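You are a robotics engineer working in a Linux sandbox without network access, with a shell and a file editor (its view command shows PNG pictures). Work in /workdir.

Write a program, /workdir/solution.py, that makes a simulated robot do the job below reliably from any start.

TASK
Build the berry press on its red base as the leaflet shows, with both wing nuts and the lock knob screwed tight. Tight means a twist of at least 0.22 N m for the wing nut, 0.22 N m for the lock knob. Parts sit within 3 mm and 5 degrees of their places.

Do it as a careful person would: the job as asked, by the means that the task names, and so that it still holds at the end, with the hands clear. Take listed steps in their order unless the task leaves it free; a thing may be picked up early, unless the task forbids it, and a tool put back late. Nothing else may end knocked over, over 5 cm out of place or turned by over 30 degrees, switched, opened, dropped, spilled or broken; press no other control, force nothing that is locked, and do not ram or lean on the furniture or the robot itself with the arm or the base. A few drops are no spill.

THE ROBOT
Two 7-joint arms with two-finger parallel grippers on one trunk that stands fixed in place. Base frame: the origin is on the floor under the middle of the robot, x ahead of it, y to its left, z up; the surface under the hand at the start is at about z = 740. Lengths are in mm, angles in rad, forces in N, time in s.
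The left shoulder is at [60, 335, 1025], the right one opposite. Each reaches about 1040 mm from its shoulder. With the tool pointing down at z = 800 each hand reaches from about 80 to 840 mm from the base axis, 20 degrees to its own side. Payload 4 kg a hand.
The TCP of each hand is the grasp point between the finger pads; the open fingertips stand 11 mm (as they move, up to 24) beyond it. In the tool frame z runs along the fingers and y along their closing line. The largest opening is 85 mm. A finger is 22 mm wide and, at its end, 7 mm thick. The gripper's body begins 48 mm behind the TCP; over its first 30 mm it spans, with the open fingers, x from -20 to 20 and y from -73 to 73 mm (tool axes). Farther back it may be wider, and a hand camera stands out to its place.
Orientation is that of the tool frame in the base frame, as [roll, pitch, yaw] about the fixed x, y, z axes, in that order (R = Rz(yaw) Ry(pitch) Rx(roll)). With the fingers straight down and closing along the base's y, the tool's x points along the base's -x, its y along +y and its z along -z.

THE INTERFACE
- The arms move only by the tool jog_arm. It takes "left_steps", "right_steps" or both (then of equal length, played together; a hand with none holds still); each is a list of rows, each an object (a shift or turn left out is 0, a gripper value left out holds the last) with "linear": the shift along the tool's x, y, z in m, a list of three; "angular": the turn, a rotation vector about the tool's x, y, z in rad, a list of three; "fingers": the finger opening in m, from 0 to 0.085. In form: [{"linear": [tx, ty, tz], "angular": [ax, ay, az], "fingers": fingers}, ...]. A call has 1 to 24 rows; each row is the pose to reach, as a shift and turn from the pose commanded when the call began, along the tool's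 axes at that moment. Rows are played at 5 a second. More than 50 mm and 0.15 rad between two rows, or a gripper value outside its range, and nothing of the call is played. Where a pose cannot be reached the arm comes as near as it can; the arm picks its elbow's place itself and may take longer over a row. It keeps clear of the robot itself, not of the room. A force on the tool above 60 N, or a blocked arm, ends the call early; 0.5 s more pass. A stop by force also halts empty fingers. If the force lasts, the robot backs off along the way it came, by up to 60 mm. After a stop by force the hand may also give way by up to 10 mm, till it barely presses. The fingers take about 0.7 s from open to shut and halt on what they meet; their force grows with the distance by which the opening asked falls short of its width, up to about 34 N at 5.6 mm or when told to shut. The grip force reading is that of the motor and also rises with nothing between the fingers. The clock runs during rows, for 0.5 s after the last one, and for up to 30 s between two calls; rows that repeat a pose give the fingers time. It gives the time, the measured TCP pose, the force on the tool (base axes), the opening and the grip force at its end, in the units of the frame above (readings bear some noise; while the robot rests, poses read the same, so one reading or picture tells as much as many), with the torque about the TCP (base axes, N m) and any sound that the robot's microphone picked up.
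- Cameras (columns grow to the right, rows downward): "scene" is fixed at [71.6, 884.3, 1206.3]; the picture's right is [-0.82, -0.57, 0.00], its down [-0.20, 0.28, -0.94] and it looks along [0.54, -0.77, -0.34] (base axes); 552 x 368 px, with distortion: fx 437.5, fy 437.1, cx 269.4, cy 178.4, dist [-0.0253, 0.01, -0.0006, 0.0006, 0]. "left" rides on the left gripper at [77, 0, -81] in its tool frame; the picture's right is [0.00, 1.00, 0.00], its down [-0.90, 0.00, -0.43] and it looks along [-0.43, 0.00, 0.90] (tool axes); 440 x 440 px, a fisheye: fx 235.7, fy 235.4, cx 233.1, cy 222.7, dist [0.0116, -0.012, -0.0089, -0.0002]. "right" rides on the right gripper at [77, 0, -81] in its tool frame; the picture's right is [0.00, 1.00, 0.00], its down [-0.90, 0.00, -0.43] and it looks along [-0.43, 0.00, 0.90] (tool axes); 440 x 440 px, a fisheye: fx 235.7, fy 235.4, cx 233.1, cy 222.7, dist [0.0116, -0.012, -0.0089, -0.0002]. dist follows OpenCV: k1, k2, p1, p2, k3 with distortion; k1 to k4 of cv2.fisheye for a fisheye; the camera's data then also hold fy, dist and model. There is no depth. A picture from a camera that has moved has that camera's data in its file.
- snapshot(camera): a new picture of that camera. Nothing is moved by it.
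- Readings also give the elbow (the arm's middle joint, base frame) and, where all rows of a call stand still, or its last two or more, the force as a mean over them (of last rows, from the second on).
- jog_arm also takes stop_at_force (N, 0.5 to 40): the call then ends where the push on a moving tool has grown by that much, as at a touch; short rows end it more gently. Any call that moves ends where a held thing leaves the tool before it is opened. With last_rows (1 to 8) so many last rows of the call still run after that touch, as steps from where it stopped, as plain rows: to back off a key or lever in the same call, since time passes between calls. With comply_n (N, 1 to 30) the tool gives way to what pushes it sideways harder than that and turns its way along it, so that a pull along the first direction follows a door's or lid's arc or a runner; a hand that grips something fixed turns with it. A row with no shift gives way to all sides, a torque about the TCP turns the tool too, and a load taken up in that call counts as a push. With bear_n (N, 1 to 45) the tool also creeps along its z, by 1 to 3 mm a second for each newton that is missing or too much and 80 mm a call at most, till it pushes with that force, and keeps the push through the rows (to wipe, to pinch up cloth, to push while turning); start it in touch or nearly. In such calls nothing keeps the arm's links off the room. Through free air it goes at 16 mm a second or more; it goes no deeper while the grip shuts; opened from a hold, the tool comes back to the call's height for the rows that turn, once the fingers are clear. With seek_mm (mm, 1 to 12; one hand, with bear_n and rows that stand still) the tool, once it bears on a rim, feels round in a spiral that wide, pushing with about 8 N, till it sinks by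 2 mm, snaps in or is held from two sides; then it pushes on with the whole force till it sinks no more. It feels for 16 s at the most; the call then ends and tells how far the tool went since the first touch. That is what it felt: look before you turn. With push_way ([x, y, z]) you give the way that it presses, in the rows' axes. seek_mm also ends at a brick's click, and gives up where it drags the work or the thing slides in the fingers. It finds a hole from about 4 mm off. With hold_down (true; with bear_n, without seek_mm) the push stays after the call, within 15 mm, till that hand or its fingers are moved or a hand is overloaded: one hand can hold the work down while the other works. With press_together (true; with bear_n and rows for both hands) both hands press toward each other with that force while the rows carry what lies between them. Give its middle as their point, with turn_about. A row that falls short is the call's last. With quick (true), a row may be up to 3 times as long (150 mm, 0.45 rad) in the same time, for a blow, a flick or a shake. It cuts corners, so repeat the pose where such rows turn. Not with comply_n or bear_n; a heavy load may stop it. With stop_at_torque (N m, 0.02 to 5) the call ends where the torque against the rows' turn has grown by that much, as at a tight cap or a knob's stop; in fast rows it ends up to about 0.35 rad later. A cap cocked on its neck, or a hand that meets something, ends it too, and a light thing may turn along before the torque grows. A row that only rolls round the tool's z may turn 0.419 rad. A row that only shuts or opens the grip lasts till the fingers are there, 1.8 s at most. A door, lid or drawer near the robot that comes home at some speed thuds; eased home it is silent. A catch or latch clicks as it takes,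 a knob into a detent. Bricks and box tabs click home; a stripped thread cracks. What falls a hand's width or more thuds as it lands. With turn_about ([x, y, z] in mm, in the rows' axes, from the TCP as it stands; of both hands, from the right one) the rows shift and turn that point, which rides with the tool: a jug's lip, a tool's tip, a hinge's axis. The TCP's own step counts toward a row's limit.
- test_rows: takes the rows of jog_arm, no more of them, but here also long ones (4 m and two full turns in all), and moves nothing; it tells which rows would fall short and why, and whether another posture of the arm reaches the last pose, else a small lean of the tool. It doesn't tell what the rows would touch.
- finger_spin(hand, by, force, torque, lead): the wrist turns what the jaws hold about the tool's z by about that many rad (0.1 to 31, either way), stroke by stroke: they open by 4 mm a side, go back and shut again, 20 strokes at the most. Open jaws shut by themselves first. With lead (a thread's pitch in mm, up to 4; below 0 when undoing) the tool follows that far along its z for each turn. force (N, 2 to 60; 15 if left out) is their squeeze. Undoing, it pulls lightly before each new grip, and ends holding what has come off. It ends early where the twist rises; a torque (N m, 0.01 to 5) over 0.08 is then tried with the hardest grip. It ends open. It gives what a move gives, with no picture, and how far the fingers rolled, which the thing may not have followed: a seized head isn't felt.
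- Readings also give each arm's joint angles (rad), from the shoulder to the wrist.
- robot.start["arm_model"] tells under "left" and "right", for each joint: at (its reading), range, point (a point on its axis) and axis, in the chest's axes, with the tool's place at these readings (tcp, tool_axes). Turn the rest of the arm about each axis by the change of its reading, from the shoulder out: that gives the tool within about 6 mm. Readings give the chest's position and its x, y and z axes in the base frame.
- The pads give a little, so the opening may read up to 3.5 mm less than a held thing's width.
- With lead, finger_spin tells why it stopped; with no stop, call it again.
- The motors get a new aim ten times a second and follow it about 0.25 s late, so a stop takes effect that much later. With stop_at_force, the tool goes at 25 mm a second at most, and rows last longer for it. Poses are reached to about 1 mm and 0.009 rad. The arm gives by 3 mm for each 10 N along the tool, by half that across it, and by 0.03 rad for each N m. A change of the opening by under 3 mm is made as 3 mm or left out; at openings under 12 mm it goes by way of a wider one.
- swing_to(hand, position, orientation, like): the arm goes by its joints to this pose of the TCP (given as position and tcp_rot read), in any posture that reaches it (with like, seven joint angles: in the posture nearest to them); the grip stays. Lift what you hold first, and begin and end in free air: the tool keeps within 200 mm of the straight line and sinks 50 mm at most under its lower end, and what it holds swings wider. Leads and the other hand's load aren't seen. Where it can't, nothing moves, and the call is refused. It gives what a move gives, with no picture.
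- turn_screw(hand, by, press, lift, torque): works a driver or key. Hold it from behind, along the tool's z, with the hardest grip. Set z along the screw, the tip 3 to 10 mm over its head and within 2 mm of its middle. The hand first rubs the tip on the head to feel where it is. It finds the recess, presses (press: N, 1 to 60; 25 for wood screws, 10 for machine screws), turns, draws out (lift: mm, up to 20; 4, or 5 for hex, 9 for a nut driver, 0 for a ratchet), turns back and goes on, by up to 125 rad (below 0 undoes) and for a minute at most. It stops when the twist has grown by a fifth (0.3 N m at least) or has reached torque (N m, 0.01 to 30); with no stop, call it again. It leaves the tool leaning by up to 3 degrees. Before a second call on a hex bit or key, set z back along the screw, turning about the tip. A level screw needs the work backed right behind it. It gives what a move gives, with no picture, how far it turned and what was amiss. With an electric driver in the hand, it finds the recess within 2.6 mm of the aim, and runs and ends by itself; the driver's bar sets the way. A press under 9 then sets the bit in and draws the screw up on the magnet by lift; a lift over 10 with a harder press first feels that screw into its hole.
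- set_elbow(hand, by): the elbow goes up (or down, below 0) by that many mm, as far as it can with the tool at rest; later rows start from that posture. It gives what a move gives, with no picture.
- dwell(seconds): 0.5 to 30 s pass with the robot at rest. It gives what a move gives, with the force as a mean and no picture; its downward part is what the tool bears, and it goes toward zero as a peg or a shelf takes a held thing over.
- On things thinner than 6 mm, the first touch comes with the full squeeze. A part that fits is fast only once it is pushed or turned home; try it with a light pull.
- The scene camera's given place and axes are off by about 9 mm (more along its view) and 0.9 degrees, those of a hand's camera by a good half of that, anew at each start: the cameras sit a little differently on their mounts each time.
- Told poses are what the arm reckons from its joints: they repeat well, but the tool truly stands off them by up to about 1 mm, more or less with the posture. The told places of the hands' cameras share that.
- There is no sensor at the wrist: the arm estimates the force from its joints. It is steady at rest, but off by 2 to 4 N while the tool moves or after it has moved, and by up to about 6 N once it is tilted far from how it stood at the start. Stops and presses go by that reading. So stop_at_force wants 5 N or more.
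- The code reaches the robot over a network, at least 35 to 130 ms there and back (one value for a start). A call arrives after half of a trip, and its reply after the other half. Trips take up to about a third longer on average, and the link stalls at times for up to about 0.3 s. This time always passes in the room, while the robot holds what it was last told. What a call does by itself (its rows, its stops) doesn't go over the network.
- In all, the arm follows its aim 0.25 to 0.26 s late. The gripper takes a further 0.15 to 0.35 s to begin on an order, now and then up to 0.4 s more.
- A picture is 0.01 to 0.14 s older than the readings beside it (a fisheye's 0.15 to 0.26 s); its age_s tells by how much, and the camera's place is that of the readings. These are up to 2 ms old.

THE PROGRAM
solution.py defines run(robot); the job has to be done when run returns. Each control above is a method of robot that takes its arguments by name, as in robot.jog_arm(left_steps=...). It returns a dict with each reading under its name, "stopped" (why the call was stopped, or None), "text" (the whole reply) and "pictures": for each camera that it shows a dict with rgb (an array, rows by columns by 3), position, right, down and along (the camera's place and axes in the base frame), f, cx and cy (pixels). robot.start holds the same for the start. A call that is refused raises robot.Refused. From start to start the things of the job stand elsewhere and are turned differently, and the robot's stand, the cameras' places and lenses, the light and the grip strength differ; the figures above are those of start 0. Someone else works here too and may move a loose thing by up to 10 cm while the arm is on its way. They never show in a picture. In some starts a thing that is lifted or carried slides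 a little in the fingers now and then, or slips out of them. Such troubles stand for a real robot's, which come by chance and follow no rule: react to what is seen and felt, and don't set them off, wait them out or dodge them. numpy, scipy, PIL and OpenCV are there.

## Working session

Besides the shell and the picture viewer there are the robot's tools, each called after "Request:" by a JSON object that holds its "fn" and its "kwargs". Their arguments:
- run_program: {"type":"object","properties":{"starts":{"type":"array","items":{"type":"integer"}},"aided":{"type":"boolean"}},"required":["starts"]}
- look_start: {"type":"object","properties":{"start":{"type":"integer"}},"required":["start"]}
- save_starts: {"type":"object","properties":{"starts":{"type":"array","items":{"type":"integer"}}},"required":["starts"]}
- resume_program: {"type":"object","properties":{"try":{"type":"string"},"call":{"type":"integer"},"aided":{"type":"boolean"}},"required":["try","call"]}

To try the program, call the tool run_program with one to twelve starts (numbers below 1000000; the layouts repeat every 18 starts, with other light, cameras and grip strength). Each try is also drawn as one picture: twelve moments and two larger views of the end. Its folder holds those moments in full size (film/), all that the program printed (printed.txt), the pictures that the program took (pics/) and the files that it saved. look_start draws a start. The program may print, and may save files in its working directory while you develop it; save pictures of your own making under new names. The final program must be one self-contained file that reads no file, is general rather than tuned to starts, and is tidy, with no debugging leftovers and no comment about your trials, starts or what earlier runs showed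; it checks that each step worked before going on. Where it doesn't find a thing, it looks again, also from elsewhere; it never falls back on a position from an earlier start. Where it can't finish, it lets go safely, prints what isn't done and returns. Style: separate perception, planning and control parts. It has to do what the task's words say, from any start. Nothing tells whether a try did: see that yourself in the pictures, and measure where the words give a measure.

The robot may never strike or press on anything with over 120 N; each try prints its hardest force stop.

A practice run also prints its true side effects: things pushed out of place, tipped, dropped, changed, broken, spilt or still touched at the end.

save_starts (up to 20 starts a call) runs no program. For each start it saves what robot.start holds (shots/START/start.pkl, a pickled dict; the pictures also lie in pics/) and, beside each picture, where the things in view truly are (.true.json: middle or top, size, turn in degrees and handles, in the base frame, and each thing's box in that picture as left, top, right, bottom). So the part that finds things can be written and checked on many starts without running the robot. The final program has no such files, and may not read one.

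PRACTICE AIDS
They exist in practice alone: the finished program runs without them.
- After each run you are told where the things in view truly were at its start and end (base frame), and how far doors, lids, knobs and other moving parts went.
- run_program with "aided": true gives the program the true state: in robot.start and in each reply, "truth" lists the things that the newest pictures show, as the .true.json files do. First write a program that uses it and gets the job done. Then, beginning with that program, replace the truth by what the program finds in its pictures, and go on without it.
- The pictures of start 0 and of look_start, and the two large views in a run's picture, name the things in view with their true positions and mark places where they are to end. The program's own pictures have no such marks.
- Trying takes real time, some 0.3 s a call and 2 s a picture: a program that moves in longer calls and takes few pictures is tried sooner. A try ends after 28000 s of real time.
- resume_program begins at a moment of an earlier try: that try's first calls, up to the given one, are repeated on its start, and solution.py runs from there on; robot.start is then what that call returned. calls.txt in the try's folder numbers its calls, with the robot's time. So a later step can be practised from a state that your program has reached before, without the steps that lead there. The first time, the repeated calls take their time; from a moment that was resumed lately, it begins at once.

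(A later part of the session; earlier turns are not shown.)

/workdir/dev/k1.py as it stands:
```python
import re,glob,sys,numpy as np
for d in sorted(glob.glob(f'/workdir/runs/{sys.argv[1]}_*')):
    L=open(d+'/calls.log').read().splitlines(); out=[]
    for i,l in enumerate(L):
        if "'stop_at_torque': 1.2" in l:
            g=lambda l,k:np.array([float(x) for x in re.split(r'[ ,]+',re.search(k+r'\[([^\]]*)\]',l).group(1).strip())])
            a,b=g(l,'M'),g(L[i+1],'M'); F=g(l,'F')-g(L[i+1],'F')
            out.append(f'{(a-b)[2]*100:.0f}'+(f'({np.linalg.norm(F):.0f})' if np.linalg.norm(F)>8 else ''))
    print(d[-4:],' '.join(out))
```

Request:
{"fn": "run_program", "kwargs": {"starts": [3009,3013,2001,2002,2003,2004,2005,2006,2008,2009,2010,2011], "aided": true}}

```text
start 3009: the program ran to its end; ended at 64 s after 46 calls; force stops 0; side effects: none; picture: runs/016_start3009/film.png
truly, at the start (base frame, mm): berry press base middle [613.0, -30.0, 849.0], turned -90.0 degrees; oak stave middle [604.0, 462.0, 746.0], turned 118.0 degrees; oak stave middle [490.0, 353.0, 746.0], turned 74.0 degrees; oak stave middle [439.0, 43.0, 746.0], turned 108.0 degrees; oak stave middle [850.0, 302.0, 746.0], turned 160.0 degrees; oak stave middle [754.0, 46.0, 746.0], turned -139.0 degrees; oak stave middle [659.0, 135.0, 751.0], turned 90.0 degrees; oak stave middle [740.0, -47.0, 746.0], turned -126.0 degrees; oak stave middle [487.0, -27.0, 746.0], turned 141.0 degrees; basket hoop middle [507.0, 198.0, 751.0], turned 90.0 degrees; sieve sleeve middle [869.0, -280.0, 802.0], turned -156.0 degrees; wooden plunger middle [720.0, -406.0, 804.0], turned -106.0 degrees; press crossbar middle [493.0, -312.0, 799.0], turned -88.0 degrees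; press handle middle [582.0, -241.0, 749.0], turned -90.0 degrees; wing nut middle [700.0, -237.0, 749.0], turned -33.0 degrees; wing nut middle [640.0, -314.0, 749.0], turned -31.0 degrees
truly, at the end (base frame, mm): berry press base middle [613.0, -30.0, 849.0], turned -90.0 degrees; oak stave middle [604.0, 462.0, 746.0], turned 118.0 degrees; oak stave middle [490.0, 353.0, 746.0], turned 74.0 degrees; oak stave middle [439.0, 43.0, 746.0], turned 108.0 degrees; oak stave middle [850.0, 302.0, 746.0], turned 160.0 degrees; oak stave middle [754.0, 46.0, 746.0], turned -139.0 degrees; oak stave middle [659.0, 135.0, 751.0], turned 90.0 degrees; oak stave middle [740.0, -47.0, 746.0], turned -126.0 degrees; oak stave middle [487.0, -27.0, 746.0], turned 141.0 degrees; basket hoop middle [507.0, 198.0, 751.0], turned 90.0 degrees; sieve sleeve middle [869.0, -280.0, 802.0], turned -156.0 degrees; wooden plunger middle [720.0, -406.0, 804.0], turned -106.0 degrees; press crossbar middle [493.0, -312.0, 799.0], turned -88.0 degrees; press handle middle [582.0, -241.0, 749.0], turned -90.0 degrees; wing nut middle [700.0, -237.0, 749.0], turned -33.0 degrees; wing nut middle [640.0, -314.0, 749.0], turned -31.0 degrees
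CRASH , in hemmed_in
    earlier = [kind for kind in (STAVE, HOOP, CROSSBAR) if kind is STAVE or PARTS.index(kind) < PARTS.index(thing.kind)]
                                                                            ~~~~~~~~~~~^^^^^^
ValueError: <<run_path>.Kind object at 0x7f68a22f9a90> is not in list

 | 63s

start 3013: the program ran to its end; ended at 634 s after 345 calls; force stops 0; side effects: none; picture: runs/016_start3013/film.png
truly, at the start (base frame, mm): berry press base middle [614.0, 70.0, 849.0], turned -90.0 degrees; oak stave middle [649.0, 521.0, 746.0], turned 120.0 degrees; oak stave middle [760.0, 219.0, 760.0], turned -67.0 degrees; oak stave middle [702.0, 509.0, 746.0], turned -55.0 degrees; oak stave middle [560.0, 416.0, 758.0], turned 88.0 degrees; oak stave middle [743.0, 228.0, 751.0], turned 113.0 degrees; oak stave middle [433.0, 185.0, 746.0], turned -11.0 degrees; oak stave middle [800.0, 49.0, 746.0], turned -159.0 degrees; oak stave middle [457.0, 549.0, 746.0], turned -155.0 degrees; basket hoop middle [512.0, 312.0, 751.0], turned -91.0 degrees; sieve sleeve middle [710.0, -144.0, 802.0], turned -11.0 degrees; wooden plunger middle [699.0, -288.0, 804.0], turned 122.0 degrees; press crossbar middle [518.0, -232.0, 799.0], turned -92.0 degrees; press handle middle [813.0, -186.0, 749.0], turned 81.0 degrees; wing nut middle [446.0, -27.0, 749.0], turned 166.0 degrees; wing nut middle [583.0, -196.0, 749.0], turned 115.0 degrees
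truly, at the end (base frame, mm): berry press base middle [614.0, 70.0, 849.0], turned -90.0 degrees; oak stave middle [649.0, 521.0, 746.0], turned 120.0 degrees; oak stave middle [760.0, 219.0, 760.0], turned -67.0 degrees; oak stave middle [702.0, 509.0, 746.0], turned -55.0 degrees; oak stave middle [560.0, 416.0, 758.0], turned 88.0 degrees; oak stave middle [743.0, 228.0, 751.0], turned 113.0 degrees; oak stave middle [433.0, 185.0, 746.0], turned -11.0 degrees; oak stave middle [800.0, 49.0, 746.0], turned -159.0 degrees; oak stave middle [457.0, 549.0, 746.0], turned -155.0 degrees; basket hoop middle [512.0, 312.0, 751.0], turned -91.0 degrees; sieve sleeve middle [710.0, -144.0, 802.0], turned -11.0 degrees; wooden plunger middle [699.0, -288.0, 804.0], turned 122.0 degrees; press crossbar middle [625.0, 71.0, 963.0], turned -91.0 degrees; press handle middle [625.0, 71.0, 993.0], turned 89.0 degrees; wing nut middle [446.0, -27.0, 749.0], turned 166.0 degrees; wing nut middle [583.0, -196.0, 749.0], turned 115.0 degrees
turns 6.9 | 634s

start 2001: the program ran to its end; ended at 928 s after 547 calls; force stops 0; side effects: none; picture: runs/016_start2001/film.png
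truly, at the start (base frame, mm): berry press base middle [613.0, -30.0, 849.0], turned -90.0 degrees; oak stave middle [604.0, 462.0, 746.0], turned 118.0 degrees; oak stave middle [490.0, 353.0, 746.0], turned 74.0 degrees; oak stave middle [439.0, 43.0, 746.0], turned 108.0 degrees; oak stave middle [850.0, 302.0, 746.0], turned 160.0 degrees; oak stave middle [754.0, 46.0, 746.0], turned -139.0 degrees; oak stave middle [659.0, 135.0, 751.0], turned 90.0 degrees; oak stave middle [740.0, -47.0, 746.0], turned -126.0 degrees; oak stave middle [487.0, -27.0, 746.0], turned 141.0 degrees; basket hoop middle [507.0, 198.0, 751.0], turned 90.0 degrees; sieve sleeve middle [869.0, -280.0, 802.0], turned -156.0 degrees; wooden plunger middle [720.0, -406.0, 804.0], turned -106.0 degrees; press crossbar middle [493.0, -312.0, 799.0], turned -88.0 degrees; press handle middle [582.0, -241.0, 749.0], turned -90.0 degrees; wing nut middle [700.0, -237.0, 749.0], turned -33.0 degrees; wing nut middle [640.0, -314.0, 749.0], turned -31.0 degrees
truly, at the end (base frame, mm): berry press base middle [613.0, -30.0, 849.0], turned -90.0 degrees; oak stave middle [521.0, 419.0, 797.0], turned 89.0 degrees; oak stave middle [568.0, -30.0, 837.0], turned 0.0 degrees; oak stave middle [625.0, -87.0, 837.0], turned -90.0 degrees; oak stave middle [850.0, 302.0, 746.0], turned 160.0 degrees; oak stave middle [665.0, -71.0, 837.0], turned 135.0 degrees; oak stave middle [682.0, -30.0, 837.0], turned 0.0 degrees; oak stave middle [625.0, 27.0, 837.0], turned -90.0 degrees; oak stave middle [585.0, -71.0, 837.0], turned 45.0 degrees; basket hoop middle [507.0, 198.0, 751.0], turned 90.0 degrees; sieve sleeve middle [869.0, -280.0, 802.0], turned -156.0 degrees; wooden plunger middle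 [720.0, -406.0, 804.0], turned -106.0 degrees; press crossbar middle [493.0, -312.0, 799.0], turned -88.0 degrees; press handle middle [582.0, -241.0, 749.0], turned -90.0 degrees; wing nut middle [640.0, -314.0, 749.0], turned -31.0 degrees; lock knob middle [814.0, 399.0, 754.0], turned 46.0 degrees
STUCK a stave could not be fitted
DROP stave at [637.7 135.  939.6] | halted on way (dropped) | DROP stave at [437.7 -16.8 860.7] | halted on way (dropped) | DROP stave at [466.6  39.4 861.2] | halted on way (dropped) | no free route | no free route | no free route | no free route | no free route | no free route | no free route | no free route | no free route | no free route | no free route | no free route | no free route | no free route | no free route | no free route | no free route | no free route | no free route | no free ro | 928s

start 2002: the program ran to its end; ended at 2701 s after 1332 calls; force stops 0; side effects: none; picture: runs/016_start2002/film.png
truly, at the start (base frame, mm): berry press base middle [659.0, -104.0, 849.0], turned -95.0 degrees; oak stave middle [656.0, 322.0, 746.0], turned 141.0 degrees; oak stave middle [439.0, 24.0, 746.0], turned -56.0 degrees; oak stave middle [488.0, 403.0, 746.0], turned -138.0 degrees; oak stave middle [755.0, 41.0, 746.0], turned -72.0 degrees; oak stave middle [584.0, 389.0, 746.0], turned -10.0 degrees; oak stave middle [832.0, 199.0, 746.0], turned 83.0 degrees; oak stave middle [771.0, 362.0, 746.0], turned -108.0 degrees; oak stave middle [696.0, 76.0, 746.0], turned 97.0 degrees; basket hoop middle [502.0, 182.0, 751.0], turned -89.0 degrees; sieve sleeve middle [643.0, -334.0, 802.0], turned 100.0 degrees; wooden plunger middle [558.0, -484.0, 804.0], turned -84.0 degrees; press crossbar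 middle [449.0, -269.0, 792.0], turned -80.0 degrees; press handle middle [554.0, -585.0, 749.0], turned -169.0 degrees; wing nut middle [546.0, -355.0, 749.0], turned -61.0 degrees; wing nut middle [781.0, -359.0, 749.0], turned -83.0 degrees
truly, at the end (base frame, mm): berry press base middle [659.0, -104.0, 849.0], turned -95.0 degrees; oak stave middle [656.0, 322.0, 746.0], turned 141.0 degrees; oak stave middle [439.0, 24.0, 746.0], turned -56.0 degrees; oak stave middle [488.0, 403.0, 746.0], turned -138.0 degrees; oak stave middle [802.0, 32.0, 746.0], turned 59.0 degrees; oak stave middle [584.0, 389.0, 746.0], turned -10.0 degrees; oak stave middle [832.0, 199.0, 746.0], turned 83.0 degrees; oak stave middle [771.0, 362.0, 746.0], turned -108.0 degrees; oak stave middle [687.0, 81.0, 746.0], turned -136.0 degrees; basket hoop middle [502.0, 182.0, 751.0], turned -89.0 degrees; sieve sleeve middle [671.0, -105.0, 842.0], turned 63.0 degrees; wooden plunger middle [448.0, -459.0, 781.0], turned -74.0 degrees; press crossbar middle [407.0, -287.0, 761.0], turned -74.0 degrees; press handle middle [554.0, -585.0, 749.0], turned -169.0 degrees; wing nut middle [546.0, -355.0, 749.0], turned -61.0 degrees; wing nut middle [780.0, -370.0, 749.0], turned -73.0 degrees
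STUCK a plunger is nowhere to be seen
STUCK a crossbar could not be fitted
DROP sleeve at [ 661.7 -326.1 1001 | halted on way (dropped) | DROP plunger at [ 555.6 -484.4  94 | halted on way (dropped) | DROP crossbar at [ 449.2 -269.7  9 | halted on way (dropped) | grasp of crossbar failed | grasp of crossbar failed | grasp of crossbar failed | grasp of crossbar failed | grasp of crossbar failed | 2701s

start 2003: the program ran to its end; ended at 940 s after 594 calls; force stops 0; side effects: bp knob on the floor; picture: runs/016_start2003/film.png
truly, at the start (base frame, mm): berry press base middle [574.0, -16.0, 849.0], turned 177.0 degrees; oak stave middle [699.0, 173.0, 746.0], turned 40.0 degrees; oak stave middle [744.0, 42.0, 746.0], turned 18.0 degrees; oak stave middle [632.0, 448.0, 746.0], turned -83.0 degrees; oak stave middle [876.0, 248.0, 746.0], turned 27.0 degrees; oak stave middle [583.0, 330.0, 760.0], turned 36.0 degrees; oak stave middle [723.0, 117.0, 746.0], turned -119.0 degrees; oak stave middle [618.0, 182.0, 746.0], turned 83.0 degrees; oak stave middle [746.0, -102.0, 746.0], turned 146.0 degrees; basket hoop middle [497.0, 269.0, 751.0], turned 171.0 degrees; sieve sleeve middle [762.0, -242.0, 802.0], turned 116.0 degrees; wooden plunger middle [666.0, -468.0, 804.0], turned -99.0 degrees; press crossbar middle [449.0, -275.0, 799.0], turned -82.0 degrees; press handle middle [631.0, -214.0, 749.0], turned -108.0 degrees; wing nut middle [655.0, -336.0, 749.0], turned 16.0 degrees; wing nut middle [536.0, -332.0, 749.0], turned 149.0 degrees
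truly, at the end (base frame, mm): berry press base middle [574.0, -17.0, 849.0], turned 177.0 degrees; oak stave middle [699.0, 173.0, 746.0], turned 40.0 degrees; oak stave middle [744.0, 42.0, 746.0], turned 18.0 degrees; oak stave middle [632.0, 448.0, 746.0], turned -83.0 degrees; oak stave middle [876.0, 248.0, 746.0], turned 27.0 degrees; oak stave middle [583.0, 330.0, 760.0], turned 36.0 degrees; oak stave middle [723.0, 117.0, 746.0], turned -119.0 degrees; oak stave middle [618.0, 182.0, 746.0], turned 83.0 degrees; oak stave middle [746.0, -102.0, 746.0], turned 146.0 degrees; basket hoop middle [497.0, 269.0, 751.0], turned 171.0 degrees; sieve sleeve middle [573.0, -28.0, 842.0], turned 148.0 degrees; wooden plunger middle [572.0, -28.0, 844.0], turned -41.0 degrees; press crossbar middle [574.0, -28.0, 963.0], turned 178.0 degrees; press handle middle [574.0, -29.0, 993.0], turned 178.0 degrees; wing nut middle [468.0, -23.0, 966.0], turned 133.0 degrees; wing nut middle [679.0, -33.0, 966.0], turned 153.0 degrees
STUCK a lock knob is nowhere to be seen
DROP crossbar at [ 448.4 -275.2  9 | halted on way (dropped) | DROP wing nut at [ 804.8 -392.8  8 | halted on way (dropped) | grasp of wing nut failed | DROP handle at [ 632.2 -205.3 1069 | halted on way (dropped) | DROP lock knob at [789.2 378.7 897 | halted on way (dropped) | 940s

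start 2004: the program ran to its end; ended at 830 s after 543 calls; force stops 0; side effects: none; picture: runs/016_start2004/film.png
truly, at the start (base frame, mm): berry press base middle [664.0, -63.0, 849.0], turned 15.0 degrees; oak stave middle [851.0, 291.0, 746.0], turned -44.0 degrees; oak stave middle [554.0, 164.0, 763.0], turned 6.0 degrees; oak stave middle [718.0, 372.0, 746.0], turned 138.0 degrees; oak stave middle [622.0, 320.0, 797.0], turned -93.0 degrees; oak stave middle [542.0, 457.0, 746.0], turned 56.0 degrees; oak stave middle [830.0, 160.0, 746.0], turned -80.0 degrees; oak stave middle [756.0, 341.0, 754.0], turned -44.0 degrees; oak stave middle [813.0, 179.0, 758.0], turned 95.0 degrees; basket hoop middle [521.0, 159.0, 751.0], turned -94.0 degrees; sieve sleeve middle [721.0, -287.0, 802.0], turned -167.0 degrees; wooden plunger middle [778.0, -412.0, 804.0], turned -163.0 degrees; press crossbar middle [459.0, -246.0, 793.0], turned -99.0 degrees; press handle middle [592.0, -300.0, 749.0], turned 109.0 degrees; wing nut middle [540.0, -493.0, 749.0], turned -14.0 degrees; wing nut middle [726.0, -499.0, 749.0], turned -1.0 degrees
truly, at the end (base frame, mm): berry press base middle [664.0, -63.0, 849.0], turned 15.0 degrees; oak stave middle [606.0, -67.0, 837.0], turned 15.0 degrees; oak stave middle [710.0, -81.0, 837.0], turned -30.0 degrees; oak stave middle [675.0, -107.0, 837.0], turned 105.0 degrees; oak stave middle [646.0, 3.0, 837.0], turned -75.0 degrees; oak stave middle [632.0, -101.0, 837.0], turned -121.0 degrees; oak stave middle [690.0, -3.0, 837.0], turned -120.0 degrees; oak stave middle [611.0, -24.0, 837.0], turned 150.0 degrees; oak stave middle [716.0, -38.0, 837.0], turned -165.0 degrees; basket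 hoop middle [661.0, -52.0, 886.0], turned -103.0 degrees; sieve sleeve middle [721.0, -287.0, 802.0], turned -167.0 degrees; wooden plunger middle [778.0, -412.0, 804.0], turned -163.0 degrees; press crossbar middle [459.0, -246.0, 793.0], turned -99.0 degrees; press handle middle [592.0, -300.0, 749.0], turned 109.0 degrees; wing nut middle [540.0, -493.0, 749.0], turned -14.0 degrees; wing nut middle [726.0, -499.0, 749.0], turned -1.0 degrees
DROP stave at [721.4 269.8 956. ] | halted on way (dropped) | DROP stave at [545.7 366.5 966.1] | halted on way (dropped) | DROP stave at [685.1 314.4 883.1] | halted on way (dropped) | DROP hoop at [518.8 159.1 897.3] | halted on way (dropped) | 830s

start 2005: the program ran to its end; ended at 371 s after 184 calls; force stops 0; side effects: bp sieve is still touched; picture: runs/016_start2005/film.png
truly, at the start (base frame, mm): berry press base middle [614.0, 70.0, 849.0], turned -90.0 degrees; oak stave middle [649.0, 521.0, 746.0], turned 120.0 degrees; oak stave middle [760.0, 219.0, 760.0], turned -67.0 degrees; oak stave middle [702.0, 509.0, 746.0], turned -55.0 degrees; oak stave middle [560.0, 416.0, 758.0], turned 88.0 degrees; oak stave middle [743.0, 228.0, 751.0], turned 113.0 degrees; oak stave middle [433.0, 185.0, 746.0], turned -11.0 degrees; oak stave middle [800.0, 49.0, 746.0], turned -159.0 degrees; oak stave middle [457.0, 549.0, 746.0], turned -155.0 degrees; basket hoop middle [512.0, 312.0, 751.0], turned -91.0 degrees; sieve sleeve middle [710.0, -144.0, 802.0], turned -11.0 degrees; wooden plunger middle [699.0, -288.0, 804.0], turned 122.0 degrees; press crossbar middle [518.0, -232.0, 799.0], turned -92.0 degrees; press handle middle [813.0, -186.0, 749.0], turned 81.0 degrees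; wing nut middle [446.0, -27.0, 749.0], turned 166.0 degrees; wing nut middle [583.0, -196.0, 749.0], turned 115.0 degrees
truly, at the end (base frame, mm): berry press base middle [614.0, 70.0, 849.0], turned -90.0 degrees; oak stave middle [649.0, 521.0, 746.0], turned 120.0 degrees; oak stave middle [760.0, 219.0, 760.0], turned -67.0 degrees; oak stave middle [702.0, 509.0, 746.0], turned -55.0 degrees; oak stave middle [560.0, 416.0, 758.0], turned 88.0 degrees; oak stave middle [743.0, 228.0, 751.0], turned 113.0 degrees; oak stave middle [433.0, 185.0, 746.0], turned -11.0 degrees; oak stave middle [800.0, 49.0, 746.0], turned -159.0 degrees; oak stave middle [457.0, 549.0, 746.0], turned -155.0 degrees; basket hoop middle [512.0, 312.0, 751.0], turned -91.0 degrees; sieve sleeve middle [625.0, -212.0, 843.0], turned -45.0 degrees; wooden plunger middle [702.0, -291.0, 804.0], turned 121.0 degrees; press crossbar middle [517.0, -232.0, 799.0], turned -92.0 degrees; press handle middle [813.0, -186.0, 749.0], turned 81.0 degrees; wing nut middle [446.0, -27.0, 749.0], turned 166.0 degrees; wing nut middle [575.0, -184.0, 749.0], turned 92.0 degrees
STUCK a sleeve could not be fitted
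STUCK a plunger could not be fitted
STUCK a crossbar could not be fitted
DROP sleeve at [ 699.4 -136.4  905 | halted on way (dropped) | no free route | no free route | no free route | no free route | no free route | no free route | no free route | no free route | no free route | no free route | no free route | no free route | no free route | no free route | no free route | no free route | no free route | no free route | no free route | no free route | no free route | no free route | no free route | no free route | no free route | no free route | no free route | no fr | 371s

start 2006: the program ran to its end; ended at 2108 s after 1132 calls; force stops 0; side effects: bp knob on the floor; picture: runs/016_start2006/film.png
truly, at the start (base frame, mm): berry press base middle [664.0, 70.0, 849.0], turned -90.0 degrees; oak stave middle [481.0, 499.0, 746.0], turned 61.0 degrees; oak stave middle [828.0, 488.0, 746.0], turned 157.0 degrees; oak stave middle [672.0, 330.0, 797.0], turned -161.0 degrees; oak stave middle [672.0, 241.0, 746.0], turned -96.0 degrees; oak stave middle [488.0, 424.0, 797.0], turned 45.0 degrees; oak stave middle [489.0, 175.0, 746.0], turned -130.0 degrees; oak stave middle [723.0, 515.0, 746.0], turned 94.0 degrees; oak stave middle [841.0, -82.0, 746.0], turned 151.0 degrees; basket hoop middle [570.0, 320.0, 751.0], turned -90.0 degrees; sieve sleeve middle [680.0, -158.0, 802.0], turned 19.0 degrees; wooden plunger middle [919.0, -238.0, 804.0], turned 157.0 degrees; press crossbar middle [717.0, -371.0, 789.0], turned 177.0 degrees; press handle middle [514.0, 17.0, 749.0], turned -73.0 degrees; wing nut middle [581.0, -147.0, 749.0], turned 94.0 degrees; wing nut middle [600.0, -294.0, 749.0], turned 146.0 degrees
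truly, at the end (base frame, mm): 
STUCK a plunger is nowhere to be seen
STUCK a lock knob is nowhere to be seen
DROP sleeve at [ 672.1 -150.6  902 | halted on way (dropped) | sleeve does not go in | DROP plunger at [ 886.8 -164.8  99 | halted on way (dropped) | no free route | no free route | no free route | no free route | no free route | no free route | no free route | DROP crossbar at [ 759.1 -379.9 10 | halted on way (dropped) | DROP wing nut at [ 580.9 -147.4 10 | halted on way (dropped) | handle did not come up | DROP lock knob at [ 653.1  474.6 1 | halted on way (dropped) | 2108s

start 2008: the program ran to its end; ended at 2369 s after 1556 calls; force stops 0; side effects: bp knob on the floor; picture: runs/016_start2008/film.png
truly, at the start (base frame, mm): berry press base middle [429.0, -514.0, 849.0], turned -43.0 degrees; oak stave middle [880.0, -241.0, 797.0], turned 127.0 degrees; oak stave middle [774.0, -272.0, 751.0], turned -70.0 degrees; oak stave middle [680.0, -91.0, 746.0], turned -29.0 degrees; oak stave middle [798.0, -506.0, 746.0], turned 103.0 degrees; oak stave middle [604.0, -348.0, 746.0], turned -96.0 degrees; oak stave middle [466.0, -332.0, 746.0], turned -29.0 degrees; oak stave middle [646.0, -563.0, 746.0], turned 93.0 degrees; oak stave middle [907.0, -383.0, 746.0], turned -127.0 degrees; basket hoop middle [577.0, -253.0, 751.0], turned 57.0 degrees; sieve sleeve middle [365.0, -716.0, 802.0], turned -157.0 degrees; wooden plunger middle [383.0, -903.0, 804.0], turned -144.0 degrees; press crossbar middle [125.0, -777.0, 755.0], turned -153.0 degrees; press handle middle [562.0, -673.0, 749.0], turned -171.0 degrees; wing nut middle [465.0, -810.0, 749.0], turned -63.0 degrees; wing nut middle [193.0, -893.0,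 749.0], turned 169.0 degrees
truly, at the end (base frame, mm): berry press base middle [429.0, -514.0, 849.0], turned -43.0 degrees; oak stave middle [880.0, -241.0, 797.0], turned 127.0 degrees; oak stave middle [774.0, -272.0, 751.0], turned -70.0 degrees; oak stave middle [680.0, -91.0, 746.0], turned -29.0 degrees; oak stave middle [798.0, -506.0, 746.0], turned 103.0 degrees; oak stave middle [604.0, -348.0, 746.0], turned -96.0 degrees; oak stave middle [466.0, -332.0, 746.0], turned -29.0 degrees; oak stave middle [646.0, -563.0, 746.0], turned 93.0 degrees; oak stave middle [907.0, -383.0, 746.0], turned -127.0 degrees; basket hoop middle [577.0, -253.0, 751.0], turned 57.0 degrees; sieve sleeve middle [436.0, -506.0, 842.0], turned 155.0 degrees; wooden plunger middle [526.0, -703.0, 769.0], turned -117.0 degrees; press crossbar middle [436.0, -506.0, 963.0], turned -43.0 degrees; press handle middle [259.0, -831.0, 751.0], turned 120.0 degrees; wing nut middle [359.0, -434.0, 966.0], turned 160.0 degrees; wing nut middle [514.0, -578.0, 966.0], turned 114.0 degrees
STUCK a plunger is nowhere to be seen
STUCK a handle could not be fitted
STUCK a lock knob is nowhere to be seen
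DROP plunger at [ 430.1 -832.6 107 | halted on way (dropped) | grasp of crossbar failed | grasp of crossbar failed | DROP crossbar at [ 169.6 -735.4 10 | halted on way (dropped) | grasp of crossbar failed | grasp of crossbar failed | wing nut is not where it was | grasp of wing nut failed | grasp of wing nut failed | DROP handle at [ 576.6 -655.1  940 | halted on way (dropped) | grasp of handle failed | grasp of handle failed | grasp of handle failed | grasp of handle failed | grasp of handle fa | 2369s

start 2009: the program ran to its end; ended at 1227 s after 638 calls; force stops 0; side effects: none; picture: runs/016_start2009/film.png
truly, at the start (base frame, mm): berry press base middle [675.0, -90.0, 849.0], turned -86.0 degrees; oak stave middle [615.0, 244.0, 746.0], turned -4.0 degrees; oak stave middle [620.0, 88.0, 746.0], turned -11.0 degrees; oak stave middle [859.0, 317.0, 746.0], turned 148.0 degrees; oak stave middle [579.0, 333.0, 746.0], turned -165.0 degrees; oak stave middle [476.0, 346.0, 746.0], turned -176.0 degrees; oak stave middle [472.0, 280.0, 746.0], turned 12.0 degrees; oak stave middle [785.0, 231.0, 768.0], turned 0.0 degrees; oak stave middle [657.0, 319.0, 752.0], turned -135.0 degrees; basket hoop middle [498.0, 161.0, 751.0], turned -5.0 degrees; sieve sleeve middle [789.0, -338.0, 802.0], turned -52.0 degrees; wooden plunger middle [556.0, -562.0, 804.0], turned -131.0 degrees; press crossbar middle [415.0, -413.0, 789.0], turned -93.0 degrees; press handle middle [531.0, -122.0, 749.0], turned 89.0 degrees; wing nut middle [400.0, -152.0, 749.0], turned -98.0 degrees; wing nut middle [635.0, -263.0, 749.0], turned 6.0 degrees
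truly, at the end (base frame, mm): berry press base middle [675.0, -90.0, 849.0], turned -86.0 degrees; oak stave middle [615.0, 244.0, 746.0], turned -4.0 degrees; oak stave middle [620.0, 88.0, 746.0], turned -11.0 degrees; oak stave middle [859.0, 317.0, 746.0], turned 148.0 degrees; oak stave middle [579.0, 333.0, 746.0], turned -165.0 degrees; oak stave middle [476.0, 346.0, 746.0], turned -176.0 degrees; oak stave middle [472.0, 280.0, 746.0], turned 12.0 degrees; oak stave middle [785.0, 231.0, 768.0], turned 0.0 degrees; oak stave middle [657.0, 319.0, 752.0], turned -135.0 degrees; basket hoop middle [498.0, 161.0, 751.0], turned -5.0 degrees; sieve sleeve middle [687.0, -90.0, 842.0], turned 118.0 degrees; wooden plunger middle [605.0, -701.0, 752.0], turned -136.0 degrees; press crossbar middle [463.0, -403.0, 758.0], turned -97.0 degrees; press handle middle [524.0, -118.0, 749.0], turned 78.0 degrees; wing nut middle [400.0, -152.0, 749.0], turned -98.0 degrees; wing nut middle [602.0, -283.0, 749.0], turned -23.0 degrees
STUCK a plunger is nowhere to be seen
STUCK a crossbar is nowhere to be seen
DROP sleeve at [ 766.2 -339.3  945 | halted on way (dropped) | DROP plunger at [ 587.5 -523.  106 | halted on way (dropped) | DROP crossbar at [ 418.2 -411.7 10 | halted on way (dropped) | something is in way at crossbar | 1227s

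start 2010: the program ran to its end; ended at 1822 s after 921 calls; force stops 0; side effects: none; picture: runs/016_start2010/film.png
truly, at the start (base frame, mm): berry press base middle [705.0, 143.0, 849.0], turned 178.0 degrees; oak stave middle [526.0, 615.0, 746.0], turned 11.0 degrees; oak stave middle [491.0, 237.0, 746.0], turned 77.0 degrees; oak stave middle [638.0, 535.0, 746.0], turned -21.0 degrees; oak stave middle [672.0, 496.0, 752.0], turned -82.0 degrees; oak stave middle [849.0, 502.0, 746.0], turned 113.0 degrees; oak stave middle [712.0, 212.0, 746.0], turned 24.0 degrees; oak stave middle [780.0, 483.0, 751.0], turned -136.0 degrees; oak stave middle [819.0, 377.0, 751.0], turned 180.0 degrees; basket hoop middle [500.0, 375.0, 751.0], turned -85.0 degrees; sieve sleeve middle [496.0, 89.0, 802.0], turned 124.0 degrees; wooden plunger middle [765.0, -68.0, 804.0], turned -156.0 degrees; press crossbar middle [524.0, -295.0, 789.0], turned -95.0 degrees; press handle middle [594.0, -64.0, 749.0], turned -88.0 degrees; wing nut middle [587.0, -352.0, 749.0], turned 34.0 degrees; wing nut middle [517.0, -43.0, 749.0], turned 65.0 degrees
truly, at the end (base frame, mm): berry press base middle [705.0, 143.0, 849.0], turned 178.0 degrees; oak stave middle [702.0, 74.0, 837.0], turned -92.0 degrees; oak stave middle [665.0, 173.0, 837.0], turned -47.0 degrees; oak stave middle [706.0, 188.0, 837.0], turned -92.0 degrees; oak stave middle [662.0, 93.0, 837.0], turned 43.0 degrees; oak stave middle [647.0, 134.0, 837.0], turned -2.0 degrees; oak stave middle [688.0, 173.0, 746.0], turned -62.0 degrees; oak stave middle [866.0, 273.0, 792.0], turned -179.0 degrees; oak stave middle [746.0, 170.0, 837.0], turned 43.0 degrees; basket hoop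 middle [500.0, 375.0, 751.0], turned -85.0 degrees; sieve sleeve middle [496.0, 89.0, 802.0], turned 124.0 degrees; wooden plunger middle [765.0, -68.0, 804.0], turned -156.0 degrees; press crossbar middle [524.0, -295.0, 789.0], turned -95.0 degrees; press handle middle [594.0, -64.0, 749.0], turned -88.0 degrees; wing nut middle [587.0, -352.0, 749.0], turned 34.0 degrees; wing nut middle [517.0, -43.0, 749.0], turned 65.0 degrees
STUCK a stave could not be fitted
DROP stave at [797.8 337.2 866.6] | halted on way (dropped) | DROP stave at [ 881.   378.  1029. | halted on way (dropped) | 1822s

start 2011: the program ran to its end; ended at 1408 s after 826 calls; force stops 0; side effects: none; picture: runs/016_start2011/film.png
truly, at the start (base frame, mm): berry press base middle [613.0, -30.0, 849.0], turned -90.0 degrees; oak stave middle [483.0, 439.0, 746.0], turned -105.0 degrees; oak stave middle [752.0, 14.0, 746.0], turned -157.0 degrees; oak stave middle [688.0, 132.0, 746.0], turned 177.0 degrees; oak stave middle [806.0, 124.0, 746.0], turned -58.0 degrees; oak stave middle [501.0, 391.0, 746.0], turned -176.0 degrees; oak stave middle [664.0, 456.0, 746.0], turned -140.0 degrees; oak stave middle [441.0, 318.0, 746.0], turned -12.0 degrees; oak stave middle [414.0, 237.0, 746.0], turned -153.0 degrees; basket hoop middle [533.0, 188.0, 751.0], turned -93.0 degrees; sieve sleeve middle [700.0, -302.0, 802.0], turned -142.0 degrees; wooden plunger middle [768.0, -458.0, 804.0], turned -84.0 degrees; press crossbar middle [442.0, -103.0, 789.0], turned -97.0 degrees; press handle middle [767.0, -138.0, 749.0], turned 83.0 degrees; wing nut middle [610.0, -477.0, 749.0], turned -161.0 degrees; wing nut middle [542.0, -195.0, 749.0], turned -92.0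 degrees
truly, at the end (base frame, mm): berry press base middle [614.0, -30.0, 849.0], turned -90.0 degrees; oak stave middle [481.0, 440.0, 746.0], turned -99.0 degrees; oak stave middle [495.0, -530.0, 797.0], turned -60.0 degrees; oak stave middle [705.0, 114.0, 746.0], turned 152.0 degrees; oak stave middle [806.0, 124.0, 746.0], turned -58.0 degrees; oak stave middle [501.0, 391.0, 746.0], turned -87.0 degrees; oak stave middle [664.0, 456.0, 746.0], turned -140.0 degrees; oak stave middle [441.0, 318.0, 746.0], turned -12.0 degrees; oak stave middle [414.0, 237.0, 746.0], turned -153.0 degrees; basket hoop middle [533.0, 188.0, 751.0], turned -93.0 degrees; sieve sleeve middle [624.0, -30.0, 842.0], turned -63.0 degrees; wooden plunger middle [722.0, -565.0, 769.0], turned 55.0 degrees; press crossbar middle [625.0, -30.0, 963.0], turned 90.0 degrees; press handle middle [625.0, -30.0, 993.0], turned 89.0 degrees; wing nut middle [625.0, 76.0, 966.0], turned -45.0 degrees; wing nut middle [625.0, -136.0, 966.0], turned 157.0 degrees
STUCK a plunger is nowhere to be seen
STUCK a lock knob could not be fitted
DROP plunger at [ 712.9 -440.2 106 | halted on way (dropped) | DROP wing nut at [ 610.1 -476.1  8 | halted on way (dropped) | handle did not come up | DROP lock knob at [685.7 351.  987 | halted on way (dropped) | 1408s
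```

```bash
cd /workdir; grep -E "SPIN|STEPS" runs/016_start3013/log.txt | cut -c1-330; python3 dev/k1.py 016 | head -12 | tail -2; grep -h "w29" runs/016_start3013/calls.log | tail -1 | cut -c1-200
```

```text
[287 526s] SPIN 0.22 the twist at the wrist rose to the torque asked for ['fingers rolled: 0.017', 'strokes: 2', 'stopped: the twist at the wrist rose to the torque asked for']
[289 542s] SPIN 0.3 the twist at the wrist rose to the torque asked for ['fingers rolled: 0.035', 'strokes: 2', 'stopped: the twist at the wrist rose to the torque asked for']
[291 558s] SPIN 0.4 the twist at the wrist rose to the torque asked for ['fingers rolled: 0.506', 'strokes: 2', 'stopped: the twist at the wrist rose to the torque asked for']
[293 568s] SPIN 0.5 None ['fingers rolled: 1.204', 'strokes: 2']
[295 579s] SPIN 0.7 None ['fingers rolled: 1.204', 'strokes: 2']
[318 603s] STEPS [-2. 11. 34. 35. 42. 24. 21. -2. 19. 27. 20. 22. 17.  4.  8.  3. 13. 12. 11.] open -0.14 [29.7, 29.7, 29.7, 29.7, 30.0, 30.0, 29.7, 29.7, 29.7, 29.7, 30.0, 29.7, 29.7, 29.7, 29.7, 30.0, 30.0, 29.7]
[340 626s] STEPS [-32.   3.   1.  -6.   2.   7.  10.  19.   9.   4.  19.  12.   8.   3.   6.   5.   9.  -4.   5.] open -0.21 [30.0, 29.7, 29.7, 29.7, 29.7, 29.7, 30.0, 29.7, 29.7, 29.7, 29.7, 30.0, 29.7, 29.7, 29.7, 29.7, 29.7, 30.0]
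3009 
3013 1 -8 0 0 -10 1 17 -5 -1 -8 0 -1 2 6 0 0 2 -1 -1 -14 2 41 26 35
338 623.7 jog_arm  l 2 p[ 624.7   72.2 1034.9] F[ 2.1  1.2 -1.8] M[-0.46, 0.24, -0.04] w29.7/24.6 q7 0.468 
```

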